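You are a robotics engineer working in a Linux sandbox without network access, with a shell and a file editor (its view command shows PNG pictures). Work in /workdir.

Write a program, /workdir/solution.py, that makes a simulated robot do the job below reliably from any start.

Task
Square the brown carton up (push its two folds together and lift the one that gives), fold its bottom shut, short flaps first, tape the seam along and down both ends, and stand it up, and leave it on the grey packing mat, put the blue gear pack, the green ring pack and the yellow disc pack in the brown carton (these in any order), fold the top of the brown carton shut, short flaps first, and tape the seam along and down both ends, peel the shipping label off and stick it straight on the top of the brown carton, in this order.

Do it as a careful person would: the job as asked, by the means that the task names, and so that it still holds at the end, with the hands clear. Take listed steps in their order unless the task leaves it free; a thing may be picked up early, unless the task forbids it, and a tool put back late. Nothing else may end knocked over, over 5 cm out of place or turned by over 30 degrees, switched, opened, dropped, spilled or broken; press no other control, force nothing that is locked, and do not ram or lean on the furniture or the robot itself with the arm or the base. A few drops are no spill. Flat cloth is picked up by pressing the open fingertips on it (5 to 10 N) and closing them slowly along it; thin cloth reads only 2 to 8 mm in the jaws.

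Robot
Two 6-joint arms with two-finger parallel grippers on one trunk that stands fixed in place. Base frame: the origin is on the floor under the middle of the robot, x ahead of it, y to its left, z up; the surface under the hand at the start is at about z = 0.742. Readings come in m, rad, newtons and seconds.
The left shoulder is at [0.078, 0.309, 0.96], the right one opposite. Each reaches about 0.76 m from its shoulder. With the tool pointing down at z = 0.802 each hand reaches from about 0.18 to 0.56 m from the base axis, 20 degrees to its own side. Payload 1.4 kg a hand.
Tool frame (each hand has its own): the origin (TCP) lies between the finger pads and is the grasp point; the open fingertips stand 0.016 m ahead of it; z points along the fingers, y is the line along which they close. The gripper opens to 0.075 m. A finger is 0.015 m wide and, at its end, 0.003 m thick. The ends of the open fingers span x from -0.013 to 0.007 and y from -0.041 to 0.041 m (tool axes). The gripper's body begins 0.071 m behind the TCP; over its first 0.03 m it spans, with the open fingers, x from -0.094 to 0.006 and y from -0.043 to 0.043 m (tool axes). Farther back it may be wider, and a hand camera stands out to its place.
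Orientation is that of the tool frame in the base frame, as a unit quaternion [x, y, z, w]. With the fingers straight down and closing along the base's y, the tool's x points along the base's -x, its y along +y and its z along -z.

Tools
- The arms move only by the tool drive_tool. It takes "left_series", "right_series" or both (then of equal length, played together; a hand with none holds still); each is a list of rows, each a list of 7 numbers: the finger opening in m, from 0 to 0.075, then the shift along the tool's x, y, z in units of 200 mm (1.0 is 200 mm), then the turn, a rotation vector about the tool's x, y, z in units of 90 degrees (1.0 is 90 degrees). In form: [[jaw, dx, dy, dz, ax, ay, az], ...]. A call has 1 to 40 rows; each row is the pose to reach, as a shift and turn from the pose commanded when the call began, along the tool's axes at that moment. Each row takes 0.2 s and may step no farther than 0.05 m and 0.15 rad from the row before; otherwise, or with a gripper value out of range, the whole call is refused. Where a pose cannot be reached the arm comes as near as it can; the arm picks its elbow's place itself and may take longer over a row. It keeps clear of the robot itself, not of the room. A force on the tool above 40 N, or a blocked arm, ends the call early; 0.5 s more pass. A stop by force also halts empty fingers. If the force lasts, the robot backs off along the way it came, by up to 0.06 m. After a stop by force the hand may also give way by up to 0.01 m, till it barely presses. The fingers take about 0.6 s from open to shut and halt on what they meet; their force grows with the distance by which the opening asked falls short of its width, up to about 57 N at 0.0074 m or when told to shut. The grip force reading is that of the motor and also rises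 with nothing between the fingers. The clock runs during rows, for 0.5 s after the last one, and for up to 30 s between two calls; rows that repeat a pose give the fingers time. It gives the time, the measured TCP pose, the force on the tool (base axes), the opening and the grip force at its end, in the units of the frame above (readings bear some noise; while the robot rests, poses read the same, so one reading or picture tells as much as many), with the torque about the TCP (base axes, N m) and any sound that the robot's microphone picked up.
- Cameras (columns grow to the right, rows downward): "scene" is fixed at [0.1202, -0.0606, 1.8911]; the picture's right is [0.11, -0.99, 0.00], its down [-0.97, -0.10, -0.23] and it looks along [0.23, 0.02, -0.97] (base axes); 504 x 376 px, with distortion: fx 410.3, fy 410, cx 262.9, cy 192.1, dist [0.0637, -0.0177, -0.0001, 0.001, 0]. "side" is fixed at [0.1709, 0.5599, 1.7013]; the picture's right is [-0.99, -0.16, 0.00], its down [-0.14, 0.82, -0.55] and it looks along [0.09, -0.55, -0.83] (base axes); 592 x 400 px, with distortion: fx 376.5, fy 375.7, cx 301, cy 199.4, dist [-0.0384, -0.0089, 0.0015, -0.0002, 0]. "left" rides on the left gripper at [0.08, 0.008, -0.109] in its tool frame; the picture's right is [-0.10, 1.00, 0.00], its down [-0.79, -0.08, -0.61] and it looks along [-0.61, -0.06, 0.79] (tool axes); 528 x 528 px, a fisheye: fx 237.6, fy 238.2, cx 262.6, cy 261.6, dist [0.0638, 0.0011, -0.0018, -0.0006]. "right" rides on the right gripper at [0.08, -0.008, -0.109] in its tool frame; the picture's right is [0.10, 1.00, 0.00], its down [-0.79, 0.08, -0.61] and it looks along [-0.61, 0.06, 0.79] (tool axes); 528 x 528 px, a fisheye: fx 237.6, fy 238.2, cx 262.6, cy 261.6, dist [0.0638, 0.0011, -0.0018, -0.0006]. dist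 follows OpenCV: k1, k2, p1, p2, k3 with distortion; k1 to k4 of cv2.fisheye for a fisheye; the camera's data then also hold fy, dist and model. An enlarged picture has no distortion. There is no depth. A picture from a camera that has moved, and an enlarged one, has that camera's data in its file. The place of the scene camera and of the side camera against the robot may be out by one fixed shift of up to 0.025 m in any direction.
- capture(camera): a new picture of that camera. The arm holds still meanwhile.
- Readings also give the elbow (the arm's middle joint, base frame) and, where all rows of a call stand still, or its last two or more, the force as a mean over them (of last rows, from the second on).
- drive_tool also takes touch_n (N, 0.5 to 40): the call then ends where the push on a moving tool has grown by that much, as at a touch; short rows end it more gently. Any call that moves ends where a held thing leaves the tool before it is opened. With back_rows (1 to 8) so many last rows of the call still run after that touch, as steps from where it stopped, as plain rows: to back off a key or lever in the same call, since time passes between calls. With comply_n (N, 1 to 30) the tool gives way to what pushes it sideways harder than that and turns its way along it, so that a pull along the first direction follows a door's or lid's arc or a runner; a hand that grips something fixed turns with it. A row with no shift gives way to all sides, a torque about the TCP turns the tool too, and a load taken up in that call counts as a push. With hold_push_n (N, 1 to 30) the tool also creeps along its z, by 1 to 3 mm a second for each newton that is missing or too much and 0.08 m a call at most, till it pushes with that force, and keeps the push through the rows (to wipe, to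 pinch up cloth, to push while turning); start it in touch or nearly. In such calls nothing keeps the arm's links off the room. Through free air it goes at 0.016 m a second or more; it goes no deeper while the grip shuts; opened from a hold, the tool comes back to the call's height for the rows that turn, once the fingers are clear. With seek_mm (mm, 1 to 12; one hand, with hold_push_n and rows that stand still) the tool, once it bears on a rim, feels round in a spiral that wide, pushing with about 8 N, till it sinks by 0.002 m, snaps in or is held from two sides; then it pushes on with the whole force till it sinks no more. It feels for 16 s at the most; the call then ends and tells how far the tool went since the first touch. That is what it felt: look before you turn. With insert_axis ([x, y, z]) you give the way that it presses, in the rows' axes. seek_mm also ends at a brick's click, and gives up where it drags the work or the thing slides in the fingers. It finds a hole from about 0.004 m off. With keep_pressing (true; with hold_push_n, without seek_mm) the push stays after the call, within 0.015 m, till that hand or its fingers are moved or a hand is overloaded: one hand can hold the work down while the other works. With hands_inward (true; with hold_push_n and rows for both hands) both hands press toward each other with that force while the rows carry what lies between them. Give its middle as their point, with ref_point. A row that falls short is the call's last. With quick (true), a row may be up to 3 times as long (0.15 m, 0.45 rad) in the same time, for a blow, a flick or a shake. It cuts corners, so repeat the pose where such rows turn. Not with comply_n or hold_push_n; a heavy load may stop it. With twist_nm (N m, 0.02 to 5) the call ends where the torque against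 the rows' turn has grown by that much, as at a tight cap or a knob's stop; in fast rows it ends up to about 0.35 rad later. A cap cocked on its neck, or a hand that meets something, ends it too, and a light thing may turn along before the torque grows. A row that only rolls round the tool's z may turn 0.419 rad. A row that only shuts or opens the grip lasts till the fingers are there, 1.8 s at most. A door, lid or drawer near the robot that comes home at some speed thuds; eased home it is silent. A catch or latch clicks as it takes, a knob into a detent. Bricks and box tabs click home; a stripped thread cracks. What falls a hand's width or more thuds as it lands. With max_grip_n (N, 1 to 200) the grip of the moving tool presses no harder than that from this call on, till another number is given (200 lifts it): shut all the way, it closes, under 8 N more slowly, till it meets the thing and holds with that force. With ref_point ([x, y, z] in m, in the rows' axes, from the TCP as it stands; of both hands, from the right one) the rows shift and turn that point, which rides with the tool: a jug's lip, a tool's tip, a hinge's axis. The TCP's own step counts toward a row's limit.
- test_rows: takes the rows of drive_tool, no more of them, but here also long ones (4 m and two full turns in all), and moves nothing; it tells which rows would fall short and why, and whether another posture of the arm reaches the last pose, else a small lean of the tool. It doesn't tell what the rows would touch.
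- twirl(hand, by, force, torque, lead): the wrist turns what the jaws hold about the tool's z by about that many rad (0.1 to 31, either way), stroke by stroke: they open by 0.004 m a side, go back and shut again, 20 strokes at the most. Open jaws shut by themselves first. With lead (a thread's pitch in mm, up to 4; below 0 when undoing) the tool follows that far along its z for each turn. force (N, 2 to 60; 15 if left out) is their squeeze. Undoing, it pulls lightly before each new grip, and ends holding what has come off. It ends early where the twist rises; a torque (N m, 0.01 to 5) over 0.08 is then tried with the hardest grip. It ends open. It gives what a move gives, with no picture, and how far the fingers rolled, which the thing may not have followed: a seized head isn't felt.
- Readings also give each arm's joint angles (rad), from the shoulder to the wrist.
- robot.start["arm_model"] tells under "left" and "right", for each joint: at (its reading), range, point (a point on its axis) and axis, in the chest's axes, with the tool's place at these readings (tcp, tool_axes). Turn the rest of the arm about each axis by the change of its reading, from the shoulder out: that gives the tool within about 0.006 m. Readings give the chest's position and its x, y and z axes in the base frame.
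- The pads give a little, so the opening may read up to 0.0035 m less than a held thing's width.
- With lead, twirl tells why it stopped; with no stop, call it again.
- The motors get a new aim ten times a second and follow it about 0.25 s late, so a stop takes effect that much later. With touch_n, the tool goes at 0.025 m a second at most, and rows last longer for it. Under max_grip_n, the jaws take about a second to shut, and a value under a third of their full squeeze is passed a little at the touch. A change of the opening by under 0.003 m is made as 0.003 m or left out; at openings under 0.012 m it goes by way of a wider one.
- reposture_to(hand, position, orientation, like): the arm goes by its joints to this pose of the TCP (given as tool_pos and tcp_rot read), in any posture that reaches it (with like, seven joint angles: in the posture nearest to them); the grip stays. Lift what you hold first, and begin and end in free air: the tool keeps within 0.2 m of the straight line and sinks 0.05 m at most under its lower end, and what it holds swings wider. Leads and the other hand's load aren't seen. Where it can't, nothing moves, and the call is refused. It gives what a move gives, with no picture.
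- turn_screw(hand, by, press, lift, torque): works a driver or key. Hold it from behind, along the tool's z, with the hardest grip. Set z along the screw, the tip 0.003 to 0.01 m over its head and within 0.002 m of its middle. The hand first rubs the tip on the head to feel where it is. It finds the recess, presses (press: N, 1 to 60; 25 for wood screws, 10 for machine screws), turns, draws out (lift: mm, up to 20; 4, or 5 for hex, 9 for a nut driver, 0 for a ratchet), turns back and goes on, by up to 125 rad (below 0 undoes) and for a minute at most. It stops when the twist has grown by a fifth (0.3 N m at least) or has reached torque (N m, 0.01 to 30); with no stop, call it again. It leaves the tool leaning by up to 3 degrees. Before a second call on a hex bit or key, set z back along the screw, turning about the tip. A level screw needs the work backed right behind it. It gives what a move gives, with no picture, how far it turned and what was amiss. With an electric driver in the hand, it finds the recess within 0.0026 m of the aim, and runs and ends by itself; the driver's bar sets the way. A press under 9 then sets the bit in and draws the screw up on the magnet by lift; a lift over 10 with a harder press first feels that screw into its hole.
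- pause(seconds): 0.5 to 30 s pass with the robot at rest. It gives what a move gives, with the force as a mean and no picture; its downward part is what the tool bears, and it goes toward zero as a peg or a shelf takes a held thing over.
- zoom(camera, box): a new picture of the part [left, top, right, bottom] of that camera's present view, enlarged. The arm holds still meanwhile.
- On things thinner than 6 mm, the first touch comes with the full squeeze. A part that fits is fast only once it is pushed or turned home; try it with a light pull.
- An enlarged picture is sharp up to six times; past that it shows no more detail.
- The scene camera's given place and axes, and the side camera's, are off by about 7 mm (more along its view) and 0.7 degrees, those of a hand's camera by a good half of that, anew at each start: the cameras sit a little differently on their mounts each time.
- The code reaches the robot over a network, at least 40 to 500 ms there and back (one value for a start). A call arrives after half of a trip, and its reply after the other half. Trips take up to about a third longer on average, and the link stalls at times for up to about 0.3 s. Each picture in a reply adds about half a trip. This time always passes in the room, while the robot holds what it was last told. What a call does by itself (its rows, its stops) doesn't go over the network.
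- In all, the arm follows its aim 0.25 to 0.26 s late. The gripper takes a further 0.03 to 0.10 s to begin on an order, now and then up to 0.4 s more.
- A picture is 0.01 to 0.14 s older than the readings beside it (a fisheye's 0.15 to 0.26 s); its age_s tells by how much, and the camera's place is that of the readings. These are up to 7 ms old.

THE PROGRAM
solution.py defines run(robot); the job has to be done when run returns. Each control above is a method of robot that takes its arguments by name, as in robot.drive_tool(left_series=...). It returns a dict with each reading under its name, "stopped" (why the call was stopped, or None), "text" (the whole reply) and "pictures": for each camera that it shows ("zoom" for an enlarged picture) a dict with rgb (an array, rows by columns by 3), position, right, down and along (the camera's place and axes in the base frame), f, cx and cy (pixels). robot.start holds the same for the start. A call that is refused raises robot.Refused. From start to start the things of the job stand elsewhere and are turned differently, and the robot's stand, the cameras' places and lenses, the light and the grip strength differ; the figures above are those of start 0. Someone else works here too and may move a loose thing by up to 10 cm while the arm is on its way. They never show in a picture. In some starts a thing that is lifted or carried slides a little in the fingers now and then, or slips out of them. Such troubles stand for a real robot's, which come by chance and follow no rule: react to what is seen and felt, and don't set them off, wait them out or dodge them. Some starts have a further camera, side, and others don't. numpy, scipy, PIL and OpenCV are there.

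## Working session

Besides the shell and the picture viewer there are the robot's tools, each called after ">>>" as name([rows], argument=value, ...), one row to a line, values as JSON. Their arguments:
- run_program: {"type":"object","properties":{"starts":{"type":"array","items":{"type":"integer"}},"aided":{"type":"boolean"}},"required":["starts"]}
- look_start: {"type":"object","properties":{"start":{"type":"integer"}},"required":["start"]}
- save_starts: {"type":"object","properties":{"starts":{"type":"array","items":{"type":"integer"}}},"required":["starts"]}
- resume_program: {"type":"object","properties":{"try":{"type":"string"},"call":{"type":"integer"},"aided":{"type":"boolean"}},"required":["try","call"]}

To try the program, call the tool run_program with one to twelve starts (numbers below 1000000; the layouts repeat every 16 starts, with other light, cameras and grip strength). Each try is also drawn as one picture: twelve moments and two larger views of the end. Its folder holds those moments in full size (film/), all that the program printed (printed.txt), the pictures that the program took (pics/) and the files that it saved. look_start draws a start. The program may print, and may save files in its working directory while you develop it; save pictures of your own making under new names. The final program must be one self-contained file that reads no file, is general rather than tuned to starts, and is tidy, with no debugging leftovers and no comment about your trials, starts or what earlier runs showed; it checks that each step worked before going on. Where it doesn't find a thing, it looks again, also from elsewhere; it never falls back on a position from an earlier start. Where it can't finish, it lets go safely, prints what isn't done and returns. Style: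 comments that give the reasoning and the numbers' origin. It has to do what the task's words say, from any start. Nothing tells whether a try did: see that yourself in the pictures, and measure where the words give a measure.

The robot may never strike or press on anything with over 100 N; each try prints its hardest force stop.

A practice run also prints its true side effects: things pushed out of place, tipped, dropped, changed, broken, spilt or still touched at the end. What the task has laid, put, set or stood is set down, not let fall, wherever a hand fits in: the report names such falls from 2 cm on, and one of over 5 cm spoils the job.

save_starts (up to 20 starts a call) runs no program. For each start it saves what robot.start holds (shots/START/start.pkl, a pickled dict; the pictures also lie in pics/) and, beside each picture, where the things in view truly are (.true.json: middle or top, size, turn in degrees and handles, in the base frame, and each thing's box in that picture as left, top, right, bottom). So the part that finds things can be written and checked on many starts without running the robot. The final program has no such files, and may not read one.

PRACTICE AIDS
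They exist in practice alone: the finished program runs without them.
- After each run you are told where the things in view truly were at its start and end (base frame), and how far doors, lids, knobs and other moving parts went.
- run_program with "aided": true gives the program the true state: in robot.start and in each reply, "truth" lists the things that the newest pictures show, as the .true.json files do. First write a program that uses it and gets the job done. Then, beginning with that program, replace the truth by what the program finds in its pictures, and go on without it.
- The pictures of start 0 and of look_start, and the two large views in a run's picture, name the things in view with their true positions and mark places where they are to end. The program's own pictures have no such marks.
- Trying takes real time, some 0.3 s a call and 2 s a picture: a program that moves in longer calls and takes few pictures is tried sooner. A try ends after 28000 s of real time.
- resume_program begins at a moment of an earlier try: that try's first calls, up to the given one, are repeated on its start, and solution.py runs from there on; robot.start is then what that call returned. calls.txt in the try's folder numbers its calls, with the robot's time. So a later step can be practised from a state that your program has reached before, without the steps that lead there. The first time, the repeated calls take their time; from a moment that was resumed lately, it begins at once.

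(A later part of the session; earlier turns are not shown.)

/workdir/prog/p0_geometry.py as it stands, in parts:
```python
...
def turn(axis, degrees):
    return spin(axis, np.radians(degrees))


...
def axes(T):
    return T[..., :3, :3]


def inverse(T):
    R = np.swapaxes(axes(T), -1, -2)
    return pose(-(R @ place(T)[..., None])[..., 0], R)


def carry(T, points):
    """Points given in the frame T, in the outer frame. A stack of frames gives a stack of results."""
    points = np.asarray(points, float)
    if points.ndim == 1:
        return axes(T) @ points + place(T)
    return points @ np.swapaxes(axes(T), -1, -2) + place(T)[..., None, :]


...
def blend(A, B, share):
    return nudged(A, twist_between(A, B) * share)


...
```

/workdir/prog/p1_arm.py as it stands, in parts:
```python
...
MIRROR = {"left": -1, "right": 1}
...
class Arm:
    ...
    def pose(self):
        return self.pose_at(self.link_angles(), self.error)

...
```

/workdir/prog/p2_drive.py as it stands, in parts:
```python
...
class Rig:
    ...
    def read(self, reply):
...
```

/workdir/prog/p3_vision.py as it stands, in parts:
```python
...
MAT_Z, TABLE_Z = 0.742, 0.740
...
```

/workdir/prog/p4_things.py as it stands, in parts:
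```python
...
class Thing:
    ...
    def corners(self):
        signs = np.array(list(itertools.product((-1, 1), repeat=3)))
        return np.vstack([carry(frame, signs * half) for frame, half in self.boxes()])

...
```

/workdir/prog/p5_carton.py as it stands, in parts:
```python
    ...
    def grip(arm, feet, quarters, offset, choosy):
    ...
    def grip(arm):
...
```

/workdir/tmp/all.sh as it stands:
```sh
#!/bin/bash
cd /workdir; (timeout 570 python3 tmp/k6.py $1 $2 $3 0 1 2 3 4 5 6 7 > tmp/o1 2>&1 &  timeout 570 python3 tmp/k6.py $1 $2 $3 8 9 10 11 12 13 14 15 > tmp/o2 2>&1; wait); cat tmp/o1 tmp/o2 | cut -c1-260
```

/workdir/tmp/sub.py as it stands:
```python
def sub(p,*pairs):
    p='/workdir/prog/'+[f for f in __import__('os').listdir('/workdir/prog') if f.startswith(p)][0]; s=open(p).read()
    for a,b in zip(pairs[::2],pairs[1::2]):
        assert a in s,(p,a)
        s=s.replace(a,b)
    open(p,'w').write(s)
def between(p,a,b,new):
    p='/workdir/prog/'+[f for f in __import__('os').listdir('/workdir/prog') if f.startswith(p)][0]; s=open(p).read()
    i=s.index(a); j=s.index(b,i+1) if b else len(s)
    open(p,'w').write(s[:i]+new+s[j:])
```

```bash
cd /workdir; cat > tmp/s.py <<'E'
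exec(open('/workdir/tmp/sub.py').read())
between('p5','    lifted = 0.15 ','    def grip(arm):\n        inward = -MIRROR[arm.name] * X\n        walls, normals','''    corners = carry(inverse(axle), carton.corners())
    # The wrists can't make the whole turn; the mat tips the carton through the last 15 degrees.
    frames = blend(axle, goal, np.linspace(0, 1, 5)[:, None]) @ pose(0 * Z, turn(X, -np.linspace(0, 75, 5)))
    frames[:, 2, 3] = MAT_Z + 0.014 - (axes(frames) @ corners.T)[:, 2].min(1)
    frames = np.array([axle, *frames, frames[-1]])
    frames[-1, 2, 3] = MAT_Z - 0.004 + corners[:, 1].max()

''')
E
python3 tmp/s.py; tmp/all.sh 3 11 11 | grep -v "saw\|err\|bring"
```

```text
   fits [1.00]
   plan l roll the carton over 1.00 [69 41 93]
   plan r roll the carton over 1.00 [77 41 -108]
   fits [1.00 1.00 1.00 1.00 1.00]
   plan r stand the carton up 1.00 [17 43 -9 24 9 1]
   fits [1.00 1.00 1.00 1.00 1.00]
0 [440 -165 794] 1:[1.00] 12:[1.00 1.00 1.00] 3s
   plan l roll the carton over 1.00 [74 40 96]
   plan r roll the carton over 0.78 [78 39 -84] 1:T0#27=12 2:T0#27=12 4:T0#27=12 6:T0#27=12 7:T0#27=12 8:j4+
   fits [1.00 1.00 1.00 1.00 1.00]
   plan r stand the carton up 0.95 [3 48 -12 30 6 0]
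   fits [1.00 1.00 1.00 1.00 1.00]
1 [440 -210 794] 1:[] 12:[1.00 0.78 0.95] 1s
   fits [1.00]
   plan l roll the carton over 1.00 [69 41 93]
   plan r roll the carton over 0.85 [78 37 -88] 1:T0#27=14 2:T0#27=14 4:T0#27=14 6:T0#27=14 7:T0#27=14
   fits [1.00 1.00 1.00 1.00 1.00]
   plan r stand the carton up 1.00 [-1 44 -13 29 9 1]
   fits [1.00 1.00 1.00 1.00 1.00]
2 [440 -210 794] 1:[1.00] 12:[1.00 0.85 1.00] 3s
   plan l roll the carton over 1.00 [65 42 103]
   plan r roll the carton over 0.98 [77 37 -114]
   fits [1.00 1.00 1.00 1.00 1.00]
   plan r stand the carton up 1.00 [15 42 -11 21 8 1]
   fits [1.00 1.00 1.00 1.00 1.00]
3 [440 -165 794] 1:[] 12:[1.00 0.98 1.00] 2s
   fits [1.00]
   plan l roll the carton over 1.00 [60 42 100]
   plan r roll the carton over 1.00 [77 37 -114]
   fits [1.00 1.00 1.00 1.00 1.00]
   plan r stand the carton up 0.50 [-2 36 10 32 11 1] 0:j3+ 6:reach
   fits [1.00 1.00 1.00 1.00 1.00]
4 [510 -165 794] 1:[1.00] 12:[1.00 1.00 0.50] 2s
   fits [1.00]
   plan l roll the carton over 1.00 [63 43 100]
   plan r roll the carton over 0.63 [74 36 119] 6:j6+ 7:j6+ 8:j4+
   fits [1.00 1.00 1.00 1.00 1.00]
   plan r stand the carton up 0.88 [-35 48 -14 31 8 1] 1:carton7#8=8
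   fits [1.00 1.00 1.00 1.00 1.00]
5 [460 -260 794] 1:[-3.51 1.00] 12:[1.00 0.63 0.88] 2s
   plan l roll the carton over 1.00 [68 41 88]
   plan r roll the carton over 0.98 [77 37 -114]
   fits [1.00 1.00 1.00 1.00 1.00]
   plan r stand the carton up 1.00 [15 42 -11 21 8 1]
   fits [1.00 1.00 1.00 1.00 1.00]
6 [440 -165 794] 1:[] 12:[1.00 0.98 1.00] 1s
   fits [1.00]
   plan l roll the carton over 1.00 [60 42 100]
   plan r roll the carton over 0.69 [79 40 -81] 1:T0#27=11 2:T0#27=11 4:T0#27=11 6:T0#27=11 7:T0#27=11
   fits [1.00 1.00 1.00 1.00 1.00]
   plan r stand the carton up 0.51 [36 42 -16 29 12 1] 0:j3+ 6:j4+
   fits [1.00 1.00 1.00 1.00 1.00]
7 [510 -210 794] 1:[1.00] 12:[1.00 0.69 0.51] 2s
   plan l roll the carton over 1.00 [74 40 96]
   plan r roll the carton over 0.98 [77 37 -114]
   fits [1.00 1.00 1.00 1.00 1.00]
   plan r stand the carton up 1.00 [15 42 -11 21 8 1]
   fits [1.00 1.00 1.00 1.00 1.00]
8 [440 -165 794] 1:[] 12:[1.00 0.98 1.00] 1s
   plan l roll the carton over 1.00 [68 41 88]
   plan r roll the carton over 0.98 [77 37 -114]
   fits [1.00 1.00 1.00 1.00 1.00]
   plan r stand the carton up 1.00 [15 42 -11 21 8 1]
   fits [1.00 1.00 1.00 1.00 1.00]
9 [440 -165 794] 1:[] 12:[1.00 0.98 1.00] 1s
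   plan l roll the carton over 1.00 [65 42 103]
   plan r roll the carton over 0.98 [77 37 -114]
   fits [1.00 1.00 1.00 1.00 1.00]
   plan r stand the carton up 1.00 [15 42 -11 21 8 1]
   fits [1.00 1.00 1.00 1.00 1.00]
10 [440 -165 794] 1:[] 12:[1.00 0.98 1.00] 2s
   fits [1.00]
   plan l roll the carton over 1.00 [66 43 84]
   plan r roll the carton over 0.93 [76 44 -80]
   fits [1.00 1.00 1.00 1.00 1.00]
   plan r stand the carton up 1.00 [17 46 -12 22 8 1]
   fits [1.00 1.00 1.00 1.00 1.00]
11 [440 -165 794] 1:[1.00] 12:[1.00 0.93 1.00] 3s
   fits [1.00]
   plan l roll the carton over 1.00 [60 42 100]
   plan r roll the carton over 1.00 [77 41 -108]
   fits [1.00 1.00 1.00 1.00 1.00]
   plan r stand the carton up 1.00 [17 43 -9 24 9 1]
   fits [1.00 1.00 1.00 1.00 1.00]
12 [440 -165 794] 1:[1.00] 12:[1.00 1.00 1.00] 3s
   plan l roll the carton over 1.00 [65 42 103]
   plan r roll the carton over 0.98 [77 37 -114]
   fits [1.00 1.00 1.00 1.00 1.00]
   plan r stand the carton up 1.00 [15 42 -11 21 8 1]
   fits [1.00 1.00 1.00 1.00 1.00]
13 [440 -165 794] 1:[] 12:[1.00 0.98 1.00] 2s
   plan l roll the carton over 1.00 [68 41 88]
   plan r roll the carton over 0.78 [78 39 -84] 1:T0#27=12 2:T0#27=12 4:T0#27=12 6:T0#27=12 7:T0#27=12 8:j4+
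   fits [1.00 1.00 1.00 1.00 1.00]
   plan r stand the carton up 0.95 [3 48 -12 30 6 0]
   fits [1.00 1.00 1.00 1.00 1.00]
14 [440 -210 794] 1:[] 12:[1.00 0.78 0.95] 2s
   plan l roll the carton over 1.00 [65 42 103]
   plan r roll the carton over 0.98 [77 37 -114]
   fits [1.00 1.00 1.00 1.00 1.00]
   plan r stand the carton up 1.00 [15 42 -11 21 8 1]
   fits [1.00 1.00 1.00 1.00 1.00]
15 [440 -165 794] 1:[] 12:[1.00 0.98 1.00] 2s
```

```bash
cd /workdir; cat prog/p6_flaps.py; for s in 43 21 39 17; do echo "--- $s"; grep -v "^    m \|    check\|^  > " runs/102_start$s/log.txt | cut -c1-175 | awk '/== stand it on/{p=1} /== fold the right bottom/{exit} p{print}' | sed 's/ moved.*//; s/btf.*bw/bw/' | head -14; done
```

```text
# ---------------------------------------------------------------------------------------------------------
# Folding the flaps. A crease springs back to about 0.54 of the largest angle to which it was folded.
# ---------------------------------------------------------------------------------------------------------
# The four edges of the shut fingers: the corner of the tip where each begins, and its direction from there.
FINGER_CORNERS = np.array([(x, y, TIP[2]) for x in (0.005, -0.008) for y in (-0.003, 0.003)])
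FINGER_EDGES = np.array([(x, y, -1) for x in (0.03, -0.85) for y in (-0.47, 0.47)])


class Fold:
    """The plan to fold a short flap. An edge of the shut right fingers, which slants up toward the carton's middle, is
    laid across the flap's free edge and pressed down; later the fingertip comes to lie on the flap's face. The flap
    goes right down into the carton, so that it comes to rest level."""
    END, TORQUE = 163, 0.27     # degrees; N m, measured, and alike at all angles

    def __init__(self, rig, carton, flap):
        self.rig, self.arm, self.carton, self.flap = rig, rig.right, carton, flap
        self.angles = angles = np.linspace(min(carton.angle(flap), 80), self.END, 13)
        crease, overhang = carton.crease(flap), 0.018
        rims = turn(X, -angles) @ (0, -THICK / 2, FLAP)

        def make(along, aside, roll, slant):
            R = turn(Y, aside) @ turn(Z, roll) @ DOWN
            edges = (FINGER_EDGES @ np.swapaxes(R, 1, 2))[..., 1:]
            lowest, rise = heading(edges).argmin(1), slant - heading(edges).min(1)
            extent = norm(edges)[np.arange(len(R)), lowest]
            leads = np.minimum(slant[:, None], 90 - angles)     # of the line from the fingertip to the flap's edge
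            tips = rims + along[:, None, None] * X - overhang * turn(X, leads)[..., 1]
            way = crease @ holding(tips, (turn(X, rise) @ R)[:, None], FINGER_CORNERS[lowest, None])
            levers = (FLAP - overhang * (leads < slant[:, None])) * sind(np.maximum(angles + leads, 28))
            pushes = -(axes(crease) @ turn(X, leads))[..., 2] * (self.TORQUE / levers)[..., None]
            good = (extent > 0.65) & (heading(edges).max(1) + rise < 269 - self.END) & (lowest >= 2)
            return (only(good, np.concatenate([shifted(way[:, :1], 0.025 * Z), way], 1)), pushes,
                    FINGER_CORNERS[lowest] + FINGER_EDGES[lowest] * (0.6 * overhang / extent)[:, None])

        checks = {k + 1: {"touched": carton.posed(**{flap: angles[max(k, 0)]}).boxes()} for k in (-1, 0, 3, 6, 9, 12)}
        self.way, self.pushes, self.point = rig.plan(
            self.arm, f"fold the {flap} flap", make, [(-0.04, 0, 0.04), (-25, 0, 25), (60, 90, 120), (24, 30, 45)], checks,
            gap=0, but=["carton"], beside=FAR_AWAY, tip=0.045)

    def spheres(self):
        """Where the arm goes, but for what dips into the carton."""
        spheres = np.vstack(self.arm.spheres(self.arm.joints(self.way[1::3])[0], 0))
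        return spheres[spheres[:, 2] > place(self.carton.crease(self.flap))[2]]

    def run(self):
        rig, arm, reached = self.rig, self.arm, self.angles[0]
        arm.point = self.point
        rig.travel(arm, self.way[0], 0)
        check_carton(rig, arm, self.carton)
        rig.settle(arm, shifted(self.way[1], 0.004 * Z), 0.002, step=0.01)
        for k in rig.follow(arm, self.way[1:], self.pushes, 0.006):
            reached = self.angles[k]
        watch(rig, *rig.arms)  #dev
        rest = 0.54 * reached
        back = list(self.way[1:][(self.angles > rest - 20) & (self.angles <= reached)][::-1])
        rig.move({arm: back + [shifted(back[-1], 0.025 * Z)]}, {arm: np.zeros((len(back) + 1, 3))}, step=0.012)
        self.carton.form = self.carton.posed(**{self.flap: rest}).form
        if reached < self.angles[-2]:
            raise Mishap(f"the {self.flap} flap is caught")


class Pinch:
    """The plan to pinch a long flap and to lead it through some states of the carton. A push on a flap would slide or
    tip the light carton; the pinch turns it while the hand bears straight down."""
    OPENING = 0.03

    def __init__(self, rig, arm, flap, states, beside=FAR_AWAY, enough=0.1):
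        self.rig, self.arm, self.carton = rig, arm, states[0]
        frames = np.array([state.crease(flap) @ pose(0 * Z, turn(X, -state.angle(flap))) for state in states])

        def make(end, along, height, tilt, side, lead):
            grips = pose(np.c_[np.sign(end) * along, 0 * along, height], attitude(180 * (end > 0), tilt, 180 * (side > 0)))
            held = frames @ grips[:, None]
            held[:, 0, :3, :3] = turn(frames[0, :3, 0], -lead) @ axes(held[:, 0])    # the jaws may begin ahead of the flap
            clear = held @ pose(-Z * 0.055)
            return [np.concatenate([clear[:, :1], held, clear[:, -1:]], 1)]

        checks = {0: {"touched": states[0].boxes()}, len(states) + 1: {"touched": states[-1].boxes()}}
        for k, state in enumerate(states):
            others = [box for part, box in enumerate(state.boxes()) if part != 3 + FORM.index(flap)]
            checks[k + 1] = {"touched": others, "gap": self.OPENING * (state in (states[0], states[-1]))}
        self.way, = rig.plan(arm, f"pinch the {flap} flap", make,
                             [(-1, 1), (0.03, 0.09, 0.1), (0.04, 0.055, 0.064), (0, 55, 110), (-1, 1), (0, 0, 20)],
                             dict(sorted(checks.items())), enough, gap=self.OPENING, but=["carton"], tip=0, beside=beside)

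    def take(self):
        rig, arm = self.rig, self.arm
        arm.point = 0 * Z
        rig.travel(arm, self.way[0], self.OPENING)
        check_carton(rig, arm, self.carton)
        pinch(rig, arm, self.way)

    def lead(self, push, way=None, **options):
        way = self.way[2:-1] if way is None else way
        self.rig.move({self.arm: way}, {self.arm: np.tile(push, (len(way), 1))}, least=3, **options)

    def let_go(self):
        rig, arm = self.rig, self.arm
        rig.move({arm: arm.aim}, {arm: 0 * Z}, least=2)
        rig.set_jaw(arm, self.OPENING)
        rig.move({arm: self.way[-1]}, step=0.015)


def fold_long_flap(rig, carton, flap):
    """At about 75 degrees the lower finger comes to lie on the end wall."""
    angles = carton.angle(flap), *np.linspace(max(carton.angle(flap), 0), 74, 5)[1:], 41
    states = [carton.posed(**{flap: angle}) for angle in angles]
    grip = first_of(lambda option: Pinch(rig, option[1], flap, states, enough=option[0]),
                    list(itertools.product((0.4, 0.05), rig.arms)))
    rig.park(rig.other(grip.arm))
    grip.take()
    # The soft wrist trails by some 5 degrees under the crease's torque.
    grip.lead(-6 * Z, [*grip.way[2:-2], blend(*grip.way[-4:-2], 1.35)], step=0.008, rest=2)
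    watch(rig, grip.arm)  #dev
    grip.lead(-3 * Z, grip.way[-2:-1], step=0.012)
    grip.let_go()
    carton.form = states[-1].form


def drag_carton(rig, carton, goal, mass):
    """Draws the standing carton, with so much mass in it, along by a long flap, turning it by 45 degrees at most."""
    by = np.clip(wrap(heading(goal[:3, 0]) - carton.yaw), -45, 45)

    def plan(option):
        share, flap, arm = option
        feet = blend(carton.foot, flat_pose(*place(goal)[:2], carton.yaw + by, MAT_Z), np.linspace(0, share, 3)[:, None])
        states = [carton.posed(foot @ inverse(carton.foot) @ carton.pose) for foot in feet]
        return Pinch(rig, arm, flap, states), states[-1]

    grip, end = first_of(plan, list(itertools.product((1, 0.5), ("front", "back"), rig.arms)))
    rig.park(rig.other(grip.arm))
    grip.take()
    grip.lead(FRICTION * 9.81 * mass * unit(place(end.pose) - place(carton.pose)), step=0.008, rest=3)
    grip.let_go()
    carton.pose = end.pose


def back_left_wall(rig, carton, fold):
    """The left fingertip stands against the left wall, across from where the folding one will end."""
    arm, wall = rig.left, carton.crease("left")
    inward = wall[:3, 1]

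    def make(along, depth, azimuth, tilt, roll):
        R = attitude(carton.yaw + azimuth, tilt, roll)
        points = leading(R, inward)
        touch = holding(carry(wall, np.c_[along, 0 * along - THICK / 2, -depth]), R, points)
        return np.stack([shifted(touch, -0.025 * inward), touch], 1), points

    middle = carry(inverse(wall), carry(fold.way[-1], fold.point))[0]
    way, arm.point = rig.plan(arm, "back the carton", make,
                              [middle + vec(-0.008, 0, 0.008), (0.035, 0.045, 0.06), (-50, 0, 50), (45, 65, 90), (-180, 180)],
                              {0: {}, 1: {}}, gap=0, touched=carton.boxes(), but=["carton"], beside=fold.spheres())
    rig.travel(arm, way[0], 0)
    check_carton(rig, arm, carton)
    rig.settle(arm, way[1], step=0.008)
    return way[0]


def fold_short_flap(rig, carton, flap, light):
    """The left hand can't reach down into the carton, so the right one folds both short flaps. These take an outward
    push in the end, from which a light carton would tip. For the left flap a fingertip backs it; for the right one
    the left hand pinches the front flap, leans it out of the way and bears down on it."""
    fold = Fold(rig, carton, flap)
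    if not light:
        rig.park(rig.left)
        return fold.run()
    rig.park(rig.right)
    if flap == "left":
        clear = back_left_wall(rig, carton, fold)
        fold.run()
        return rig.move({rig.left: clear})
    grip = Pinch(rig, rig.left, "front", [carton, carton.posed(front=-5)], fold.spheres())
    grip.take()
    grip.lead(-5 * Z, rest=1)
    fold.run()
    grip.let_go()
--- 43
== stand it on its top at call 95, t 195, real 271
  saw 127 carton 0.81 [417 -168 870] yaw -88.8 [82 -1 -1 1 61 2 0 -1 1]
      err [-0.1 0.6 2.1] -0.3 bbf=1 fbf=-1 lbf=161 rbf=-1 bw=98 lw=82 rw=82
      elsewhere 0.44 [1 -1 0]
  saw 181 carton 0.82 [416 -166 870] yaw -89.1 [84 -2 -1 1 84 1 -1 -1 1]
      err [-0.1 0.3 1.4] 0.4 bbf=1 fbf=-1 lbf=154 rbf=-1 bw=96 lw=84 rw=84
  saw 238 carton 0.77 [419 -165 869] yaw -88.0 [85 -4 -2 1 62 2 0 -0 1]
      err [-0.3 0.7 1.0] -0.5 bbf=1 fbf=-1 lbf=151 rbf=-1 bw=95 lw=85 rw=85
  saw 290 carton 0.80 [421 -164 869] yaw -88.3 [87 -4 -1 -0 84 2 1 0 1]
      err [0.2 -0.2 0.9] 0.2 bbf=1 fbf=-1 lbf=128 rbf=-1 bw=93 lw=87 rw=87
  saw 337 carton 0.87 [420 -164 869] yaw -88.0 [87 -2 -2 1 73 1 -0 -0 1]
      err [-0.2 0.1 1.4] -0.5 bbf=1 fbf=-1 lbf=128 rbf=-1 bw=93 lw=87 rw=87
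  saw 401 carton 0.69 [425 -164 869] yaw -87.3 [87 -4 -1 -0 59 2 0 -0 1]
      err [0.4 -0.3 0.7] 0.2 bbf=1 fbf=-1 lbf=129 rbf=-0 bw=93 lw=87 rw=87
--- 21
== stand it on its top at call 99, t 219, real 296
Trouble with the step 'fold the left bottom flap': the left flap is caught.
   fits [-0.05 0.84]
  saw 152 carton 0.84 [434 -310 869] yaw -82.3 [88 -2 -0 2 35 -1 -1 0 -0]
      err [-0.0 0.5 2.2] -0.2 bbf=1 fbf=-2 lbf=34 rbf=-0 bw=91 lw=89 rw=89
   fits [0.58 0.79]
  saw 165 carton 0.79 [427 -283 868] yaw -89.1 [82 -3 -0 0 32 -0 -2 1 1]
      err [0.3 -2.2 1.2] 0.0 bbf=1 fbf=-3 lbf=33 rbf=-0 bw=99 lw=81 rw=81
Trouble with the step 'fold the left bottom flap': the left flap is caught.
  saw 201 carton 0.80 [416 -283 868] yaw -93.7 [87 -2 0 1 76 1 -0 1 2]
      err [1.5 0.2 0.9] 0.4 bbf=1 fbf=-1 lbf=77 rbf=-0 bw=93 lw=87 rw=87
  saw 214 carton 0.84 [433 -270 868] yaw -87.0 [87 -1 1 0 76 0 -0 1 1]
      err [0.6 -0.3 1.5] 0.2 bbf=1 fbf=-2 lbf=77 rbf=-0 bw=93 lw=87 rw=87
  saw 241 carton 0.78 [431 -267 869] yaw -87.6 [87 -2 -0 0 91 0 -1 1 1]
--- 39
== stand it on its top at call 98, t 200, real 272
Trouble with the step 'fold the left bottom flap': the left flap is caught.
   fits [-0.01 0.89]
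  saw 153 carton 0.89 [446 -270 869] yaw -80.2 [92 -2 -1 1 34 -1 -0 -0 -1]
      err [1.0 0.1 2.4] 0.1 bbf=0 fbf=-1 lbf=34 rbf=-0 bw=87 lw=93 rw=93
   fits [0.47 0.73]
  saw 166 carton 0.73 [432 -244 869] yaw -88.1 [82 -4 -1 -0 33 -0 0 1 -1]
      err [-0.7 -1.6 2.0] 0.3 bbf=0 fbf=-3 lbf=34 rbf=-0 bw=98 lw=82 rw=82
      elsewhere 0.33 [-24 28 3]
  saw 179 carton 0.79 [443 -215 865] yaw -84.8 [83 -3 -1 -1 32 -0 -0 1 -0]
      err [1.5 -0.6 -1.5] 0.6 bbf=0 fbf=-3 lbf=34 rbf=-0 bw=98 lw=82 rw=82
   fits [0.43 0.82]
  saw 211 carton 0.82 [423 -212 868] yaw -94.5 [87 -2 -2 -2 115 0 -1 1 -1]
      err [-0.3 -0.6 1.3] -0.1 bbf=0 fbf=-1 lbf=115 rbf=-0 bw=93 lw=87 rw=87
--- 17
== stand it on its top at call 111, t 266, real 345
  saw 139 carton 0.86 [437 -219 870] yaw -79.9 [87 -0 -2 1 110 1 -0 0 1]
      err [-0.3 0.4 1.9] 0.2 bbf=1 fbf=0 lbf=111 rbf=-1 bw=93 lw=87 rw=87
== fold the left bottom flap at call 139, t 325, real 424
  saw 180 carton 0.83 [434 -223 870] yaw -81.1 [87 -2 103 1 108 2 0 -1 1]
      err [-0.8 -0.0 2.9] -0.0 bbf=1 fbf=-1 lbf=95 rbf=103 bw=93 lw=87 rw=87
```

```bash
cd /workdir; for d in runs/099_start* runs/102_start*; do f=$d/log.txt; [ -f $f ] || f=$d/printed.txt; echo -n "${d#runs/}: "; grep -v "^    m " $f | awk '/err /{match($0,/lw=[0-9]*/); w=substr($0,RSTART+3,RLENGTH-3); match($0,/lbf=-?[0-9]*/); l=substr($0,RSTART+4,RLENGTH-4);  match($0,/rbf=-?[0-9]*/); r=substr($0,RSTART+4,RLENGTH-4); if(w>10) printf "%s(%s,%s) ", w,l,r} /^== (square|stand it|fold the (left|right) bottom)/{printf "%s| ", $2} /^Trouble/{printf "! "} /== fold the front bottom/{exit}'; echo; done | cut -c1-330
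```

```text
099_start16: 2(0,-0) ! 2(0,-0) ! 2(0,-0) 2(0,-0) 2(0,-0) 2(0,-0) 2(0,-0) 83(0,-0) square| 83(0,-0) stand| 87(109,-0) fold| 87(94,102) fold| 87(94,102) 88(94,102) 
099_start17: 2(0,-0) 2(0,-0) 2(0,-0) 2(0,-0) 2(0,-0) 2(0,0) 85(0,-1) square| 85(0,-1) stand| 87(118,-1) fold| 87(100,101) fold| 87(100,99) 87(100,99) 
099_start20: 2(0,-0) 2(0,-0) 83(1,-0) square| 84(1,-0) stand| 87(106,-0) fold| 87(94,97) fold| 87(94,97) 87(94,97) 88(94,97) 
099_start21: 2(0,-0) 2(0,-0) 83(1,-0) square| 83(1,-0) stand| ! 86(38,-0) 85(38,-0) 87(116,-0) fold| 87(98,97) fold| 87(98,92) 87(98,92) 
099_start22: 2(0,-0) ! 2(0,-0) ! 2(0,-0) ! 2(0,-0) ! 2(0,-0) ! 2(0,-0) ! 2(0,-0) ! 2(0,-0) ! 
099_start26: ! 2(0,-0) 2(0,-0) 84(0,-0) square| 86(0,-0) stand| 87(119,-0) fold| 87(102,102) fold| 87(102,96) 88(102,96) 
102_start16: 2(0,-0) 2(0,-0) ! 2(0,-0) ! 2(0,-0) ! 2(0,-0) ! 2(0,-0) ! 2(0,-0) ! 2(0,-0) ! 2(0,-0) ! 
102_start17: 2(0,-0) 2(0,-0) 2(0,-0) 2(0,-0) 84(1,-1) square| 85(1,-1) stand| 87(111,-1) fold| 87(95,103) fold| ! 89(95,103) 88(95,103) 88(95,103) 
102_start20: 2(0,-0) ! 2(0,-0) ! 2(0,-0) 2(0,0) 2(0,0) ! 2(1,1) 106(1,-1) 105(1,-1) square| 88(1,-1) stand| 87(112,-1) fold| 87(101,102) fold| 88(101,100) 87(101,100) 88(101,100) 
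102_start21: 2(0,-0) 2(0,-0) 83(0,-0) square| 83(0,-0) stand| ! 89(34,-0) 81(33,-0) ! 87(77,-0) 87(77,-0) 87(116,-0) fold| 87(96,100) fold| 87(96,100) 87(96,100) 
102_start22: 2(0,-0) 2(0,0) 2(0,0) 83(0,-1) square| 83(0,-1) stand| 83(158,-1) 86(134,-1) fold| 87(104,103) fold| 87(104,91) 88(104,91) 
102_start34: 2(0,-0) 2(0,-0) 83(1,-1) square| 85(1,-1) stand| 80(165,-1) fold| ! 87(111,-1) 89(102,-1) 87(102,102) fold| 87(102,101) 87(102,101) 
102_start39: 2(0,-0) 2(-0,-0) 84(0,-0) square| 84(0,-0) stand| ! 93(34,-0) 82(34,-0) 82(34,-0) 87(115,-0) fold| 87(110,-0) 87(93,101) fold| 87(93,101) 87(93,101) 
102_start40: ! 2(0,-0) 2(0,-0) 2(0,-0) 2(0,-0) 2(0,-0) 2(0,-0) 2(0,-0) 2(0,-0) ! 2(-0,-0) 
102_start43: 2(0,-0) 2(0,-0) 2(0,-0) 83(1,-1) square| 85(1,-1) stand| 82(161,-1) 84(154,-1) 85(151,-1) 87(128,-1) 87(128,-1) 87(129,-0) 
102_start46: ! ! 
```

```bash
cd /workdir; grep -n -B4 -A1 "^Trouble" runs/102_start17/log.txt | grep -v "  err\|^--" | cut -c1-210 | sed 's/(the readings.*//' | head -40; echo; grep -n "^==" runs/102_start17/log.txt | awk '{printf "%s %s %s %s|", $2,$4,$(NF-4),$(NF-2)}'
```

```text
40-== fold the right bottom flap at call 180, t 403, real 555
41-    check 183 0.65 0.31 [0 0 -1]
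42-      elsewhere 0.21 [-8 31 1]
43-   >> 186 ['stopped in row 17 (left hand): the arm was blocked; the commanded pose is now the measured one']
44:Trouble with the step 'fold the back bottom flap': a move was cut short (stopped in row 17 (left hand): the arm was blocked; the commanded pose is now the measured one).
45-   fits [-0.31 0.63]
62-  saw 239 gun 0.71 [414 -643 770] yaw 9.3 [] moved [-0 0 1] [0.1 -0.2 -0.2]
63-  saw 247 gun 0.71 [46 -16 6] yaw 0.6 [] moved [-1 0 1] [0.0 0.0 0.4]
64-    check 251 0.76 0.56 [1 0 -1]
65-   >> 253 ['stopped in row 6 (left hand): the arm was blocked (hand on something outside); the commanded pose is now the measured one']
66:Trouble with the step 'tape the bottom': a move was cut short (stopped in row 6 (left hand): the arm was blocked (hand on something outside); the commanded pose is now the measured one).
67-  saw 263 gun 0.64 [46 -16 7] yaw 0.8 [] moved [-0 0 0] [0.0 0.0 0.2]
73-  saw 287 gun 0.58 [48 -16 3] yaw 0.4 [] moved [-0 1 1] [0.0 0.4 0.6]
74-    check 291 0.68 0.44 [0 1 -2]
75-      elsewhere 0.44 [-1 1 -1]
76-   >> 293 ['stopped in row 6 (left hand): the arm was blocked (hand on something outside); the commanded pose is now the measured one']
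77:Trouble with the step 'tape the bottom': a move was cut short (stopped in row 6 (left hand): the arm was blocked (hand on something outside); the commanded pose is now the measured one).
78-  saw 303 gun 0.60 [48 -16 4] yaw 0.7 [] moved [0 0 0] [-0.0 0.3 0.3]
181-  saw 523 blue pack 1.00 [414 175 753] yaw -4.9 [] moved [-0 1 0] [-0.0 0.2 0.1]
182-  saw 529 blue pack 0.96 [-2 0 14] yaw 179.8 [] moved [-0 0 -1] [-0.1 0.1 -0.3]
183-  saw 537 blue pack 0.92 [273 -16 754] yaw -90.1 [] moved [0 4 0] [0.0 0.0 0.1]
184-  saw 541 blue pack 1.00 [273 -16 754] yaw 89.8 [] moved [0 -0 0] [-0.1 0.0 -0.1]
185:Trouble with the step 'put the blue pack in': the blue pack wasn't caught.
186-   fits [0.02 0.87]

find things 31, 60,|make at 31, 60,|slide flat 81, 166,|square carton 97, 217,|stand on 111, 266,|fold left 139, 325,|fold right 180, 403,|fold back 199, 454,|fold front 234, 542,|tape bottom 393, 966,|lay gun 402, 989,|stand carton 464, 1108,|put green 518, 1245,|put blue 599, 1454,|put yellow 648, 1564,|fold left 674, 1613,|fold right 708, 1682,|fold back 730, 1741,|fold front 744, 1776,|tape top 818, 1960,|put gun 831, 1991,|peeled call 852, 2045,|stick label 882, 2125,|leave carton 882, 2125,|
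```

```bash
cd /workdir; cat prog/p8_fill.py
```

```text
# ---------------------------------------------------------------------------------------------------------
# The packs. The hand fits into the carton only straight down, lengthwise and within 0.009 m of its middle, and
# the short top flaps need both ends free. So the first long pack is pushed aside, the second one takes its
# place, and the small one goes on top of that.
# ---------------------------------------------------------------------------------------------------------
FLOOR = 0.007               # over the mat: two layers of flaps
PACK_OPENING, PACK_SQUEEZE = 0.066, 35
OVER_FLAPS = MAT_Z + 0.235  # a height of the TCP at which a held pack clears the open flaps


def pack_grip(pack, tilt=0, along=0):
    """In the pack's frame: the fingers close across its width and reach 0.014 m down its sides."""
    return holding(np.multiply.outer(along, X) + Z * (pack.halves[0, 2] - 0.014), attitude(0, tilt))


def alike(pack, share):
    """One of the poses in which the pack would lie just as it does, for a share from 0 to 1."""
    count = 2 if pack.halves[0, 0] > 1.2 * pack.halves[0, 1] else 4
    return pack.pose @ pose(0 * Z, turn(Z, np.floor(share * count) * 360 / count))


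def way_down(tools, lean):
    """From over the open flaps down to poses of the right hand. So high up, its wrist may have to lean outward."""
    outward = unit((place(tools) - ARM_BASE["right"]) * (1, 1, 0))
    tops = np.concatenate([(OVER_FLAPS - place(tools)[..., 2:]) * Z, np.cross(outward, Z) * np.radians(lean)[..., None]], -1)
    return np.stack([nudged(tools, tops * np.repeat(shares, 3)) for shares in ((1, 1), (0.65, 0.25), (0.3, 0), (0, 0))], -3)


def inside(carton, pack):
    """Where the pack lies in the carton (along, across, up), or None if it isn't in there."""
    at = carry(inverse(carton.foot), place(pack.pose))
    return at if (np.abs(at) < (LENGTH / 2, WIDTH / 2, 2 * SHORT_CREASE)).all() else None


def take_pack(rig, arm, pack, like, grip):
    pack.pose = like
    pick_up(rig, arm, pack, like @ grip, PACK_OPENING, 2 * pack.halves[0, 1], PACK_SQUEEZE)


def upright_grips(rig, pack, poses):
    """How well the right hand could take the pack from straight above at each of these poses."""
    grips = poses @ pack_grip(pack)
    return np.minimum(*(rig.freedom(rig.right, T, PACK_OPENING, but=[pack.name], beside=FAR_AWAY)
                        for T in (grips, hovering(grips))))


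def free_spots(rig, pack):
    """Poses on the table, the freest first; if possible, only those at which the right hand takes the pack upright."""
    near = max(0.25, rig.mat[0, 3] - 0.18)      # the table ends 0.23 m before the mat's middle
    spots = flat_pose(*np.mgrid[near:near + 0.17:0.02, -0.08:0.24:0.02, 0:360:22.5].reshape(3, -1), pack.rest_z)
    gap = np.min([box_gaps(carry_spheres(spots, pack.spheres), box).min(1) for box in rig.obstacles([pack.name, "table"])], 0)
    spots = spots[np.argsort(-gap)][:max((gap > 0.025).sum(), 1)]
    ready = spots[upright_grips(rig, pack, spots) > 0.6]
    return ready if len(ready) else spots


def bring_pack(rig, pack, spots):
    """A leaning hand reaches farther. It brings the pack to one of the spots."""
    def make(share, tilt, along, rank, way_round):
        likes, grips = alike(pack, share), pack_grip(pack, tilt, along * (pack.halves[0, 0] - 0.016))
        goals = spots[(rank * len(spots)).astype(int)] @ flat_pose(0, 0, 180 * (way_round > 0), 0)
        way = np.stack([likes @ grips, goals @ grips], 1)
        return np.concatenate([way, hovering(way)], 1), likes, goals, grips

    arm, (_, like, goal, grip) = first_of(lambda arm: (arm, rig.plan(
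        arm, f"bring the {pack.name}", make, [(0, 1), (-35, 10, 60), (-1, 0, 1), (0, 0, 0.999), (-1, 1)],
        dict.fromkeys(range(4), {}), gap=PACK_OPENING, but=[pack.name], beside=FAR_AWAY)), rig.arms)
    rig.park(rig.other(arm))
    take_pack(rig, arm, pack, like, grip)
    rig.travel(arm, hovering(goal, 0.04) @ inverse(arm.load))
    set_down(rig, arm, goal, PACK_OPENING)


def lower_pack(rig, carton, across, floor):
    """Takes the held pack down through the middle of the opening, then over to `across`, and sets it down."""
    arm, pack = rig.right, rig.right.held
    opening = 2 * pack.halves[0, 1] + 0.007
    packs = [thing.name for thing in rig.things if thing.name.endswith("pack")]
    above = 0.005 * (floor == FLOOR)        # any deeper, the wrist would land on the edge of the front flap

    def make(way_round, along, middle, lean):
        # A pack that has sunk or tipped in the fingers touches down with its lowest corner.
        below = carry(arm.load, pack.halves[0] * list(itertools.product((-1, 1), repeat=3)))[:, 2].max()
        puts = pose(np.c_[along, middle, 0 * along + floor + below], attitude(180 * (way_round > 0), 0))
        return way_down(carton.foot @ hovering(puts, 0.014), lean), carton.foot @ shifted(puts, np.outer(across - middle, Y))

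    def plan():
        return rig.plan(arm, f"put the {pack.name} in", make, [(-1, 1), (-0.012, 0, 0.012), (-0.01, 0, 0.01), (0, 0, 30)],
                        dict.fromkeys(range(4), {}), gap=opening, but=["carton", *packs], touched=carton.boxes(),
                        beside=FAR_AWAY)

    rig.travel(arm, plan()[0][0])
    see_held(rig, arm)
    confirm(rig, arm, carton)
    way, put = plan()
    arm.point = TIP
    rig.travel(arm, way[0])
    rig.settle(arm, way[1], 0.002, step=0.015)
    rig.move({arm: [way[2], hovering(put, 0.04)]}, step=0.012)
    watch(rig, arm)  #dev
    set_down(rig, arm, put @ arm.load, opening, above)
    rig.move({arm: way[1::-1]}, step=0.02)


def look_inside(rig, carton, pack):
    """Looks from straight above, past the open flaps, and corrects the poses of the carton and of the pack."""
    arm = rig.right

    def make(azimuth, tilt, roll, height):
        tools = holding(carry(carton.foot, np.outer(height, Z)), attitude(azimuth, tilt, roll), camera_place(arm.name))
        return [only(in_sight(arm, tools, carton.corners()[:32]) > 0.95, tools[:, None])]

    tools, = rig.plan(arm, "look into the carton", make, [(-180, 180), (0, 15, 45), (-180, 180), (0.3, 0.34, 0.4)], {0: {}})
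    rig.travel(arm, tools[0])
    view, before = take_view(rig, arm), carton.pose
    carton.fit([view], np.r_[on_table(0.01, 4), np.full(9, 2)], reaches=(14, 10, 7, 5, 3))
    report(rig, carton, [view], (before, 0))  #dev
    pack.pose = carton.pose @ inverse(before) @ pack.pose
    old = pack.pose  #dev
    shift, yaw = (0.008, 8) if pack.share else (0.03, 45)       # one that has fallen in may lie anyhow
    pack.fit([view], np.r_[shift, shift, 0.003, np.radians([2, 2, yaw])], (1000, 300, 300))
    report(rig, pack, [view], (old, 0))  #dev


def push_aside(rig, carton, pack, side):
    """The shut fingertips go down beside the pack and push it to a long wall."""
    arm, (along, across, up) = rig.right, inside(carton, pack)
    behind, last = side * across - pack.halves[0, 1], WIDTH / 2 - 2 * pack.halves[0, 1]
    # 0.01 m above their end, where they meet the pack's edge, the fingers are 0.009 m thick on either side.
    track = np.array([(np.clip(along, -0.006, 0.006), side * b, up + pack.halves[0, 2] + z) for b, z in (
        (behind - 0.016, 0.01), (behind - 0.016, -0.01), (behind - 0.009, -0.01), (last - 0.009, -0.01), (last - 0.018, 0.01))])

    def make(way_round, first, second, lean):
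        leans = side * (np.outer(first, (1, 1, 1, 0, 0)) + np.outer(second, (0, 0, 0, 1, 1)))
        way = carton.foot @ holding(track, turn(X, leans) @ attitude(180 * (way_round > 0), 0)[:, None])
        return [np.concatenate([way_down(way[:, 0], lean), way[:, 1:-1], way_down(way[:, -1], lean)[:, ::-1]], 1)]

    # The wrist may brush the edge of a long flap, which gives.
    way, = rig.plan(arm, f"push the {pack.name} aside", make, [(-1, 1), (-20, -5, 5), (-5, 0, 15), (0, 0, 30)],
                    dict.fromkeys((0, 1, 2, 4, 6, 9, 10), {}), -0.15, gap=0, but=["carton", pack.name],
                    touched=carton.boxes(), beside=FAR_AWAY)
    arm.point = TIP
    rig.travel(arm, way[0], 0)
    rig.move({arm: way[1:3]}, step=0.02)
    rig.settle(arm, way[3], 0.002, step=0.015)
    rig.move({arm: way[4:6]}, step=0.005)
    rig.move({arm: way[6]}, {arm: FRICTION * 9.81 * pack.mass * side * carton.pose[:3, 1]}, step=0.004, rest=3)
    watch(rig, arm)  #dev
    rig.move({arm: way[7:]}, {arm: np.zeros((4, 3))}, step=0.02, least=2)
    pack.pose = shifted(pack.pose, side * (last - behind) * carton.pose[:3, 1])


# ---------------------------------------------------------------------------------------------------------
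# The label. The leaflet shows it square to the seam, between the seam and a long edge.
# ---------------------------------------------------------------------------------------------------------
class Labelling:
    """The plan to pinch the label where it sticks out of the feeder, peel it off and lay it on the carton. It clings
    to the lower finger, so the other hand's fingertip holds it down while that finger draws back."""

    def __init__(self, rig, arm, feeder, carton):
        self.rig, self.arm, self.helper, self.feeder, self.carton = rig, arm, rig.other(arm), feeder, carton
        label = feeder.pose @ pose(LABEL_PLACE)

        def make(along, azimuth, tilt, side, across, way_round):
            pinches, roll = np.outer(along, X) - 0.012 * Y, 90 * np.sign(side)
            peel = label @ holding(pinches, attitude(90 + azimuth, tilt, roll))
            spots = carton.pose @ flat_pose(0, np.sign(across) * 0.036, np.sign(way_round) * 90, LONG_CREASE + THICK / 2)
            # The label curls a little toward the fingers, so these land 0.005 m nearer to its middle.
            lay = spots @ holding(pinches + vec(0, 0.005, 0.003), attitude(90 + azimuth, 55, roll))
            return np.stack([peel @ pose(-0.04 * Z), peel, shifted(peel, 0.03 * Z - 0.01 * label[:3, 1]),
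                             shifted(peel, 0.08 * Z - 0.03 * label[:3, 1]), hovering(lay, 0.04), lay], 1), spots

        self.way, self.spot = rig.plan(
            arm, "peel the label", make, [(-0.02, 0, 0.02), (-75, 0, 75), (45, 60, 80), (-1, 1), (-1, 1), (-1, 1)],
            {0: {}, 1: {"touched": feeder.boxes()[:1], "but": ["feeder"]}, 3: {}, 4: {},
             5: {"gap": 0, "touched": carton.boxes(), "but": ["carton"], "tip": 0.05}}, gap=0.02, beside=FAR_AWAY)

    def peel(self):
        rig, arm = self.rig, self.arm
        arm.point = TIP
        rig.park(self.helper)
        rig.travel(arm, self.way[0], 0.02)
        way = confirm(rig, arm, self.feeder) @ self.way[:4]
        rig.settle(arm, way[1], step=0.01)
        rig.set_jaw(arm, 0, max_grip_n=200)
        note('   label gap', arm.gap)  #dev
        rig.move({arm: way[2]}, step=0.005)
        rig.move({arm: way[3]}, step=0.01)

    def plan_presses(self, spots, beside):
        def make(azimuth, tilt, roll):
            R = attitude(azimuth, tilt, roll)
            way = holding(carry(self.spot, spots), R[:, None], leading(R, -Z)[:, None])
            return np.concatenate([hovering(way[:, :1], 0.02), way], 1), leading(R, -Z)

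        return self.rig.plan(self.helper, "press the label", make, [(-180, 180), (0, 25, 45), (-180, 180)],
                             dict.fromkeys((0, 1, len(spots)), {}), gap=0, but=["carton"], touched=self.carton.boxes(),
                             beside=beside)

    def stick(self):
        rig, arm, helper = self.rig, self.arm, self.helper
        rig.travel(arm, self.way[4])
        moved = confirm(rig, arm, self.carton)
        lay, self.spot = moved @ self.way[5], moved @ self.spot
        spheres, ahead = arm.spheres(arm.joints(lay)[0], 0.012), unit(lay[:3, 2] * (1, 1, 0))
        press, helper.point = self.plan_presses([carry(inverse(self.spot), carry(lay, TIP) + 0.021 * ahead) * (1, 1, 0)],
                                                spheres[norm(spheres[:, :3] - place(lay)) > 0.03])
        rig.settle(arm, hovering(lay, 0.012), step=0.01)
        rig.move({arm: hovering(lay, 0.004)}, step=0.003, rest=1)
        rig.move({arm: lay}, {arm: -2 * Z}, step=0.003, rest=2)
        rig.travel(helper, press[0], 0)
        rig.move({helper: press[1]}, step=0.005)
        rig.move({helper: press[1]}, {helper: -8 * Z}, least=3, rest=1)
        watch(rig, arm, helper)  #dev
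        rig.move({arm: hovering(lay, 0.002)}, {arm: 0 * Z}, rest=1)
        rig.set_jaw(arm, 0.012)
        rig.shift(arm, 0.003 * Z - 0.036 * ahead, step=0.003, rest=1)
        rig.shift(arm, 0.03 * Z - 0.03 * ahead, step=0.01)
        rig.move({helper: press[0]}, {helper: 0 * Z}, least=2)
        rig.park(arm)

    def smooth(self):
        """Dabs the label down, from its middle to its corners."""
        rig, helper = self.rig, self.helper
        spots = [(x, y, 0) for x in (0, -0.026, 0.026) for y in (-0.013, 0.013)]
        presses, helper.point = self.plan_presses(spots, self.arm.body())
        rig.travel(helper, presses[0], 0)
        for T in presses[1:]:
            rig.move({helper: [hovering(T, 0.012), T, T, T, hovering(T, 0.012)]},
                     {helper: np.outer((0, 0, -8, -8, 0), Z)}, step=0.008, least=2)


def label_shows(rig, carton):
    """Whether half a label's area or more of the carton's top shows white."""
    cell = 0.004
    top = carry(carton.pose, np.mgrid[-0.1:0.1:cell, -0.068:0.07:cell, 0:1].reshape(3, -1).T + Z * (LONG_CREASE + THICK / 2))
    view = look_from(rig, rig.right, top[::20], (0.18, 0.3), (60, 90))
    area = (view.shows(top, "white") > 0).sum() * cell ** 2
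    note('   white area %.2f' % (area / (4 * LABEL_HALF[0] * LABEL_HALF[1]))); report(rig, carton, [view], (carton.pose, 0))  #dev
    return area > 0.5 * 4 * LABEL_HALF[0] * LABEL_HALF[1]
```

```bash
cd /workdir; awk '/== stand the carton up/{p=1} p' runs/102_start39/log.txt | grep -v "  err\|    check\|^  > \|fits \[" | cut -c1-150 | sed 's/(the readings.*//; s/Trouble with the step //; s/ moved.*//' | awk '/^    m /{m[++n]=$0; next} /force|no room|slip|left the|take\./{if(n&&/force/){for(i=(n>3?n-3:1);i<=n;i++)print m[i]}; } {n=0; print}' | grep -v "saw .* \(carton\|gun\)" | head -64; grep -n "label gap\|white area" runs/102_start17/log.txt
```

```text
== stand the carton up at call 442, t 791, real 1203
  saw 445 green pack 1.00 [414 100 756] yaw -96.1 []
  saw 448 green pack 1.00 [412 100 754] yaw -96.2 []
  saw 455 green pack 0.93 [-1 -1 15] yaw -179.8 []
  saw 463 green pack 0.97 [427 84 754] yaw -22.2 []
  saw 466 green pack 1.00 [423 83 756] yaw 158.0 []
  saw 477 green pack 1.00 [0 0 22] yaw -179.7 []
   plan r put the green pack in 0.45 [-262 -3 1 6] 2:T4#55=7 3:T9#91=-5
  saw 480 green pack 0.84 [-1 1 22] yaw -179.7 []
   plan r put the green pack in 0.42 [-1 -3 2 5] 2:T4#55=7 3:T9#91=-5
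   watch 488 r[-2 0 -0][-0 -1 -0] bbf=87 fbf=88 lbf=93 rbf=97 btf=0 ftf=0 ltf=0 rtf=1 bw=93 lw=87 rw=87
  saw 499 green pack 1.00 [520 -209 765] yaw -89.5 []
   plan r push the green pack aside 0.18 [-1 -3 4 2] 0:j4+ 4:T4#59=3 6:T6#77=4
    m 500 r[478 -209 958][-2 1 -3]F[0 0 0] 
    m 501 r[475 -209 839][-5 1 -3]F[0 0 0] 
    m 502 r[472 -204 829][-9 6 39]F[0 0 0] 
   >> 503 ['stopped in row 2 (right hand): the force on the tool passed its limit at 40 N 
'put the green pack in': a move was cut short (stopped in row 2 (right hand): the force on the tool passed its limit at 40 N (th
   plan r push the green pack aside 0.24 [-1 -1 6 2] 2:T4#56=6 4:T4#59=5 6:T6#77=5
   watch 533 r[4 -1 1][-6 -0 1] bbf=88 fbf=88 lbf=90 rbf=90 btf=2 ftf=0 ltf=0 rtf=1 bw=93 lw=87 rw=87
  saw 536 green pack 1.00 [554 -203 763] yaw -86.1 []
== put the green pack in at call 536, t 984, real 1463
  saw 538 blue pack 1.00 [558 140 753] yaw -139.4 []
  saw 541 blue pack 1.00 [559 143 753] yaw 41.2 []
  saw 549 blue pack 0.95 [1 -0 15] yaw -178.9 []
  saw 557 blue pack 0.75 [407 103 754] yaw -23.2 []
  saw 560 blue pack 1.00 [403 99 754] yaw -22.6 []
  saw 566 blue pack 0.96 [-3 -1 15] yaw -179.6 []
  saw 577 blue pack 0.99 [406 106 753] yaw -22.3 []
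  saw 580 blue pack 1.00 [402 101 753] yaw -22.0 []
   >> 586 ['stopped in row 6 (left hand): the held thing left the tool; the commanded pose is now the measured one']
'put the blue pack in': a move was cut short (stopped in row 6 (left hand): the held thing left the tool; the commanded pose is 
  saw 595 blue pack 1.00 [408 98 753] yaw -23.6 []
  saw 598 blue pack 1.00 [404 98 754] yaw 157.0 []
  saw 606 blue pack 0.98 [2 -0 9] yaw -179.4 []
   plan r put the blue pack in -0.05 [1 0 -5 1] 0:j4+ 2:T4#23=-1 3:T9#89=-10
'put the blue pack in': the right hand has no room to put the blue pack in.
  saw 612 blue pack 0.93 [2 0 10] yaw -179.4 []
  saw 620 blue pack 1.00 [406 97 755] yaw 157.3 []
  saw 623 blue pack 1.00 [400 97 754] yaw 158.3 []
  saw 631 blue pack 0.96 [2 0 12] yaw -179.3 []
   plan r put the blue pack in 0.04 [159 1 -4 2] 0:j4+ 2:T4#23=1 3:T9#89=-10
'put the blue pack in': the right hand has no room to put the blue pack in.
  saw 637 blue pack 0.89 [2 -0 12] yaw -179.3 []
  saw 647 blue pack 1.00 [404 96 754] yaw 157.7 []
  saw 650 blue pack 1.00 [398 96 754] yaw 158.9 []
  saw 659 blue pack 0.98 [1 -0 17] yaw -179.3 []
   plan r put the blue pack in 0.27 [-1 -1 0 2] 0:j4+ 2:T4#55=5 3:T9#91=-6
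  saw 662 blue pack 0.86 [0 1 17] yaw -179.3 []
   plan r put the blue pack in 0.28 [-1 -1 1 3] 2:T4#55=4 3:T9#91=-7
   watch 670 r[-5 -2 -4][-0 -0 -2] bbf=88 fbf=88 lbf=90 rbf=90 btf=2 ftf=0 ltf=0 rtf=1 bw=93 lw=87 rw=87
  saw 679 blue pack 1.00 [499 -213 765] yaw -87.5 []
== put the blue pack in at call 679, t 1234, real 1807
  saw 681 yellow pack 0.87 [405 -19 753] yaw -46.0 []
  saw 684 yellow pack 0.98 [402 -19 753] yaw 44.4 []
  saw 691 yellow pack 0.86 [-1 -0 13] yaw -179.9 []
   plan r put the yellow pack in 0.41 [-0 -3 4 4] 2:T4#51=6 3:T5#27=6
  saw 693 yellow pack 0.66 [-1 1 12] yaw -179.8 []
   plan r put the yellow pack in 0.40 [-1 -4 4 3] 0:j4+ 2:T4#51=6 3:T5#27=6
   watch 699 r[-5 -1 -3][6 -1 -3] bbf=88 fbf=88 lbf=90 rbf=90 btf=2 ftf=0 ltf=0 rtf=1 bw=93 lw=87 rw=87
  saw 710 yellow pack 1.00 [496 -211 793] yaw -87.1 []
== put the yellow pack in at call 710, t 1289, real 1894
== fold the left top flap at call 737, t 1334, real 1961
== fold the right top flap at call 769, t 1383, real 2033
290:   white area 0.00
303:   label gap 0.0002
329:   white area 1.03
```

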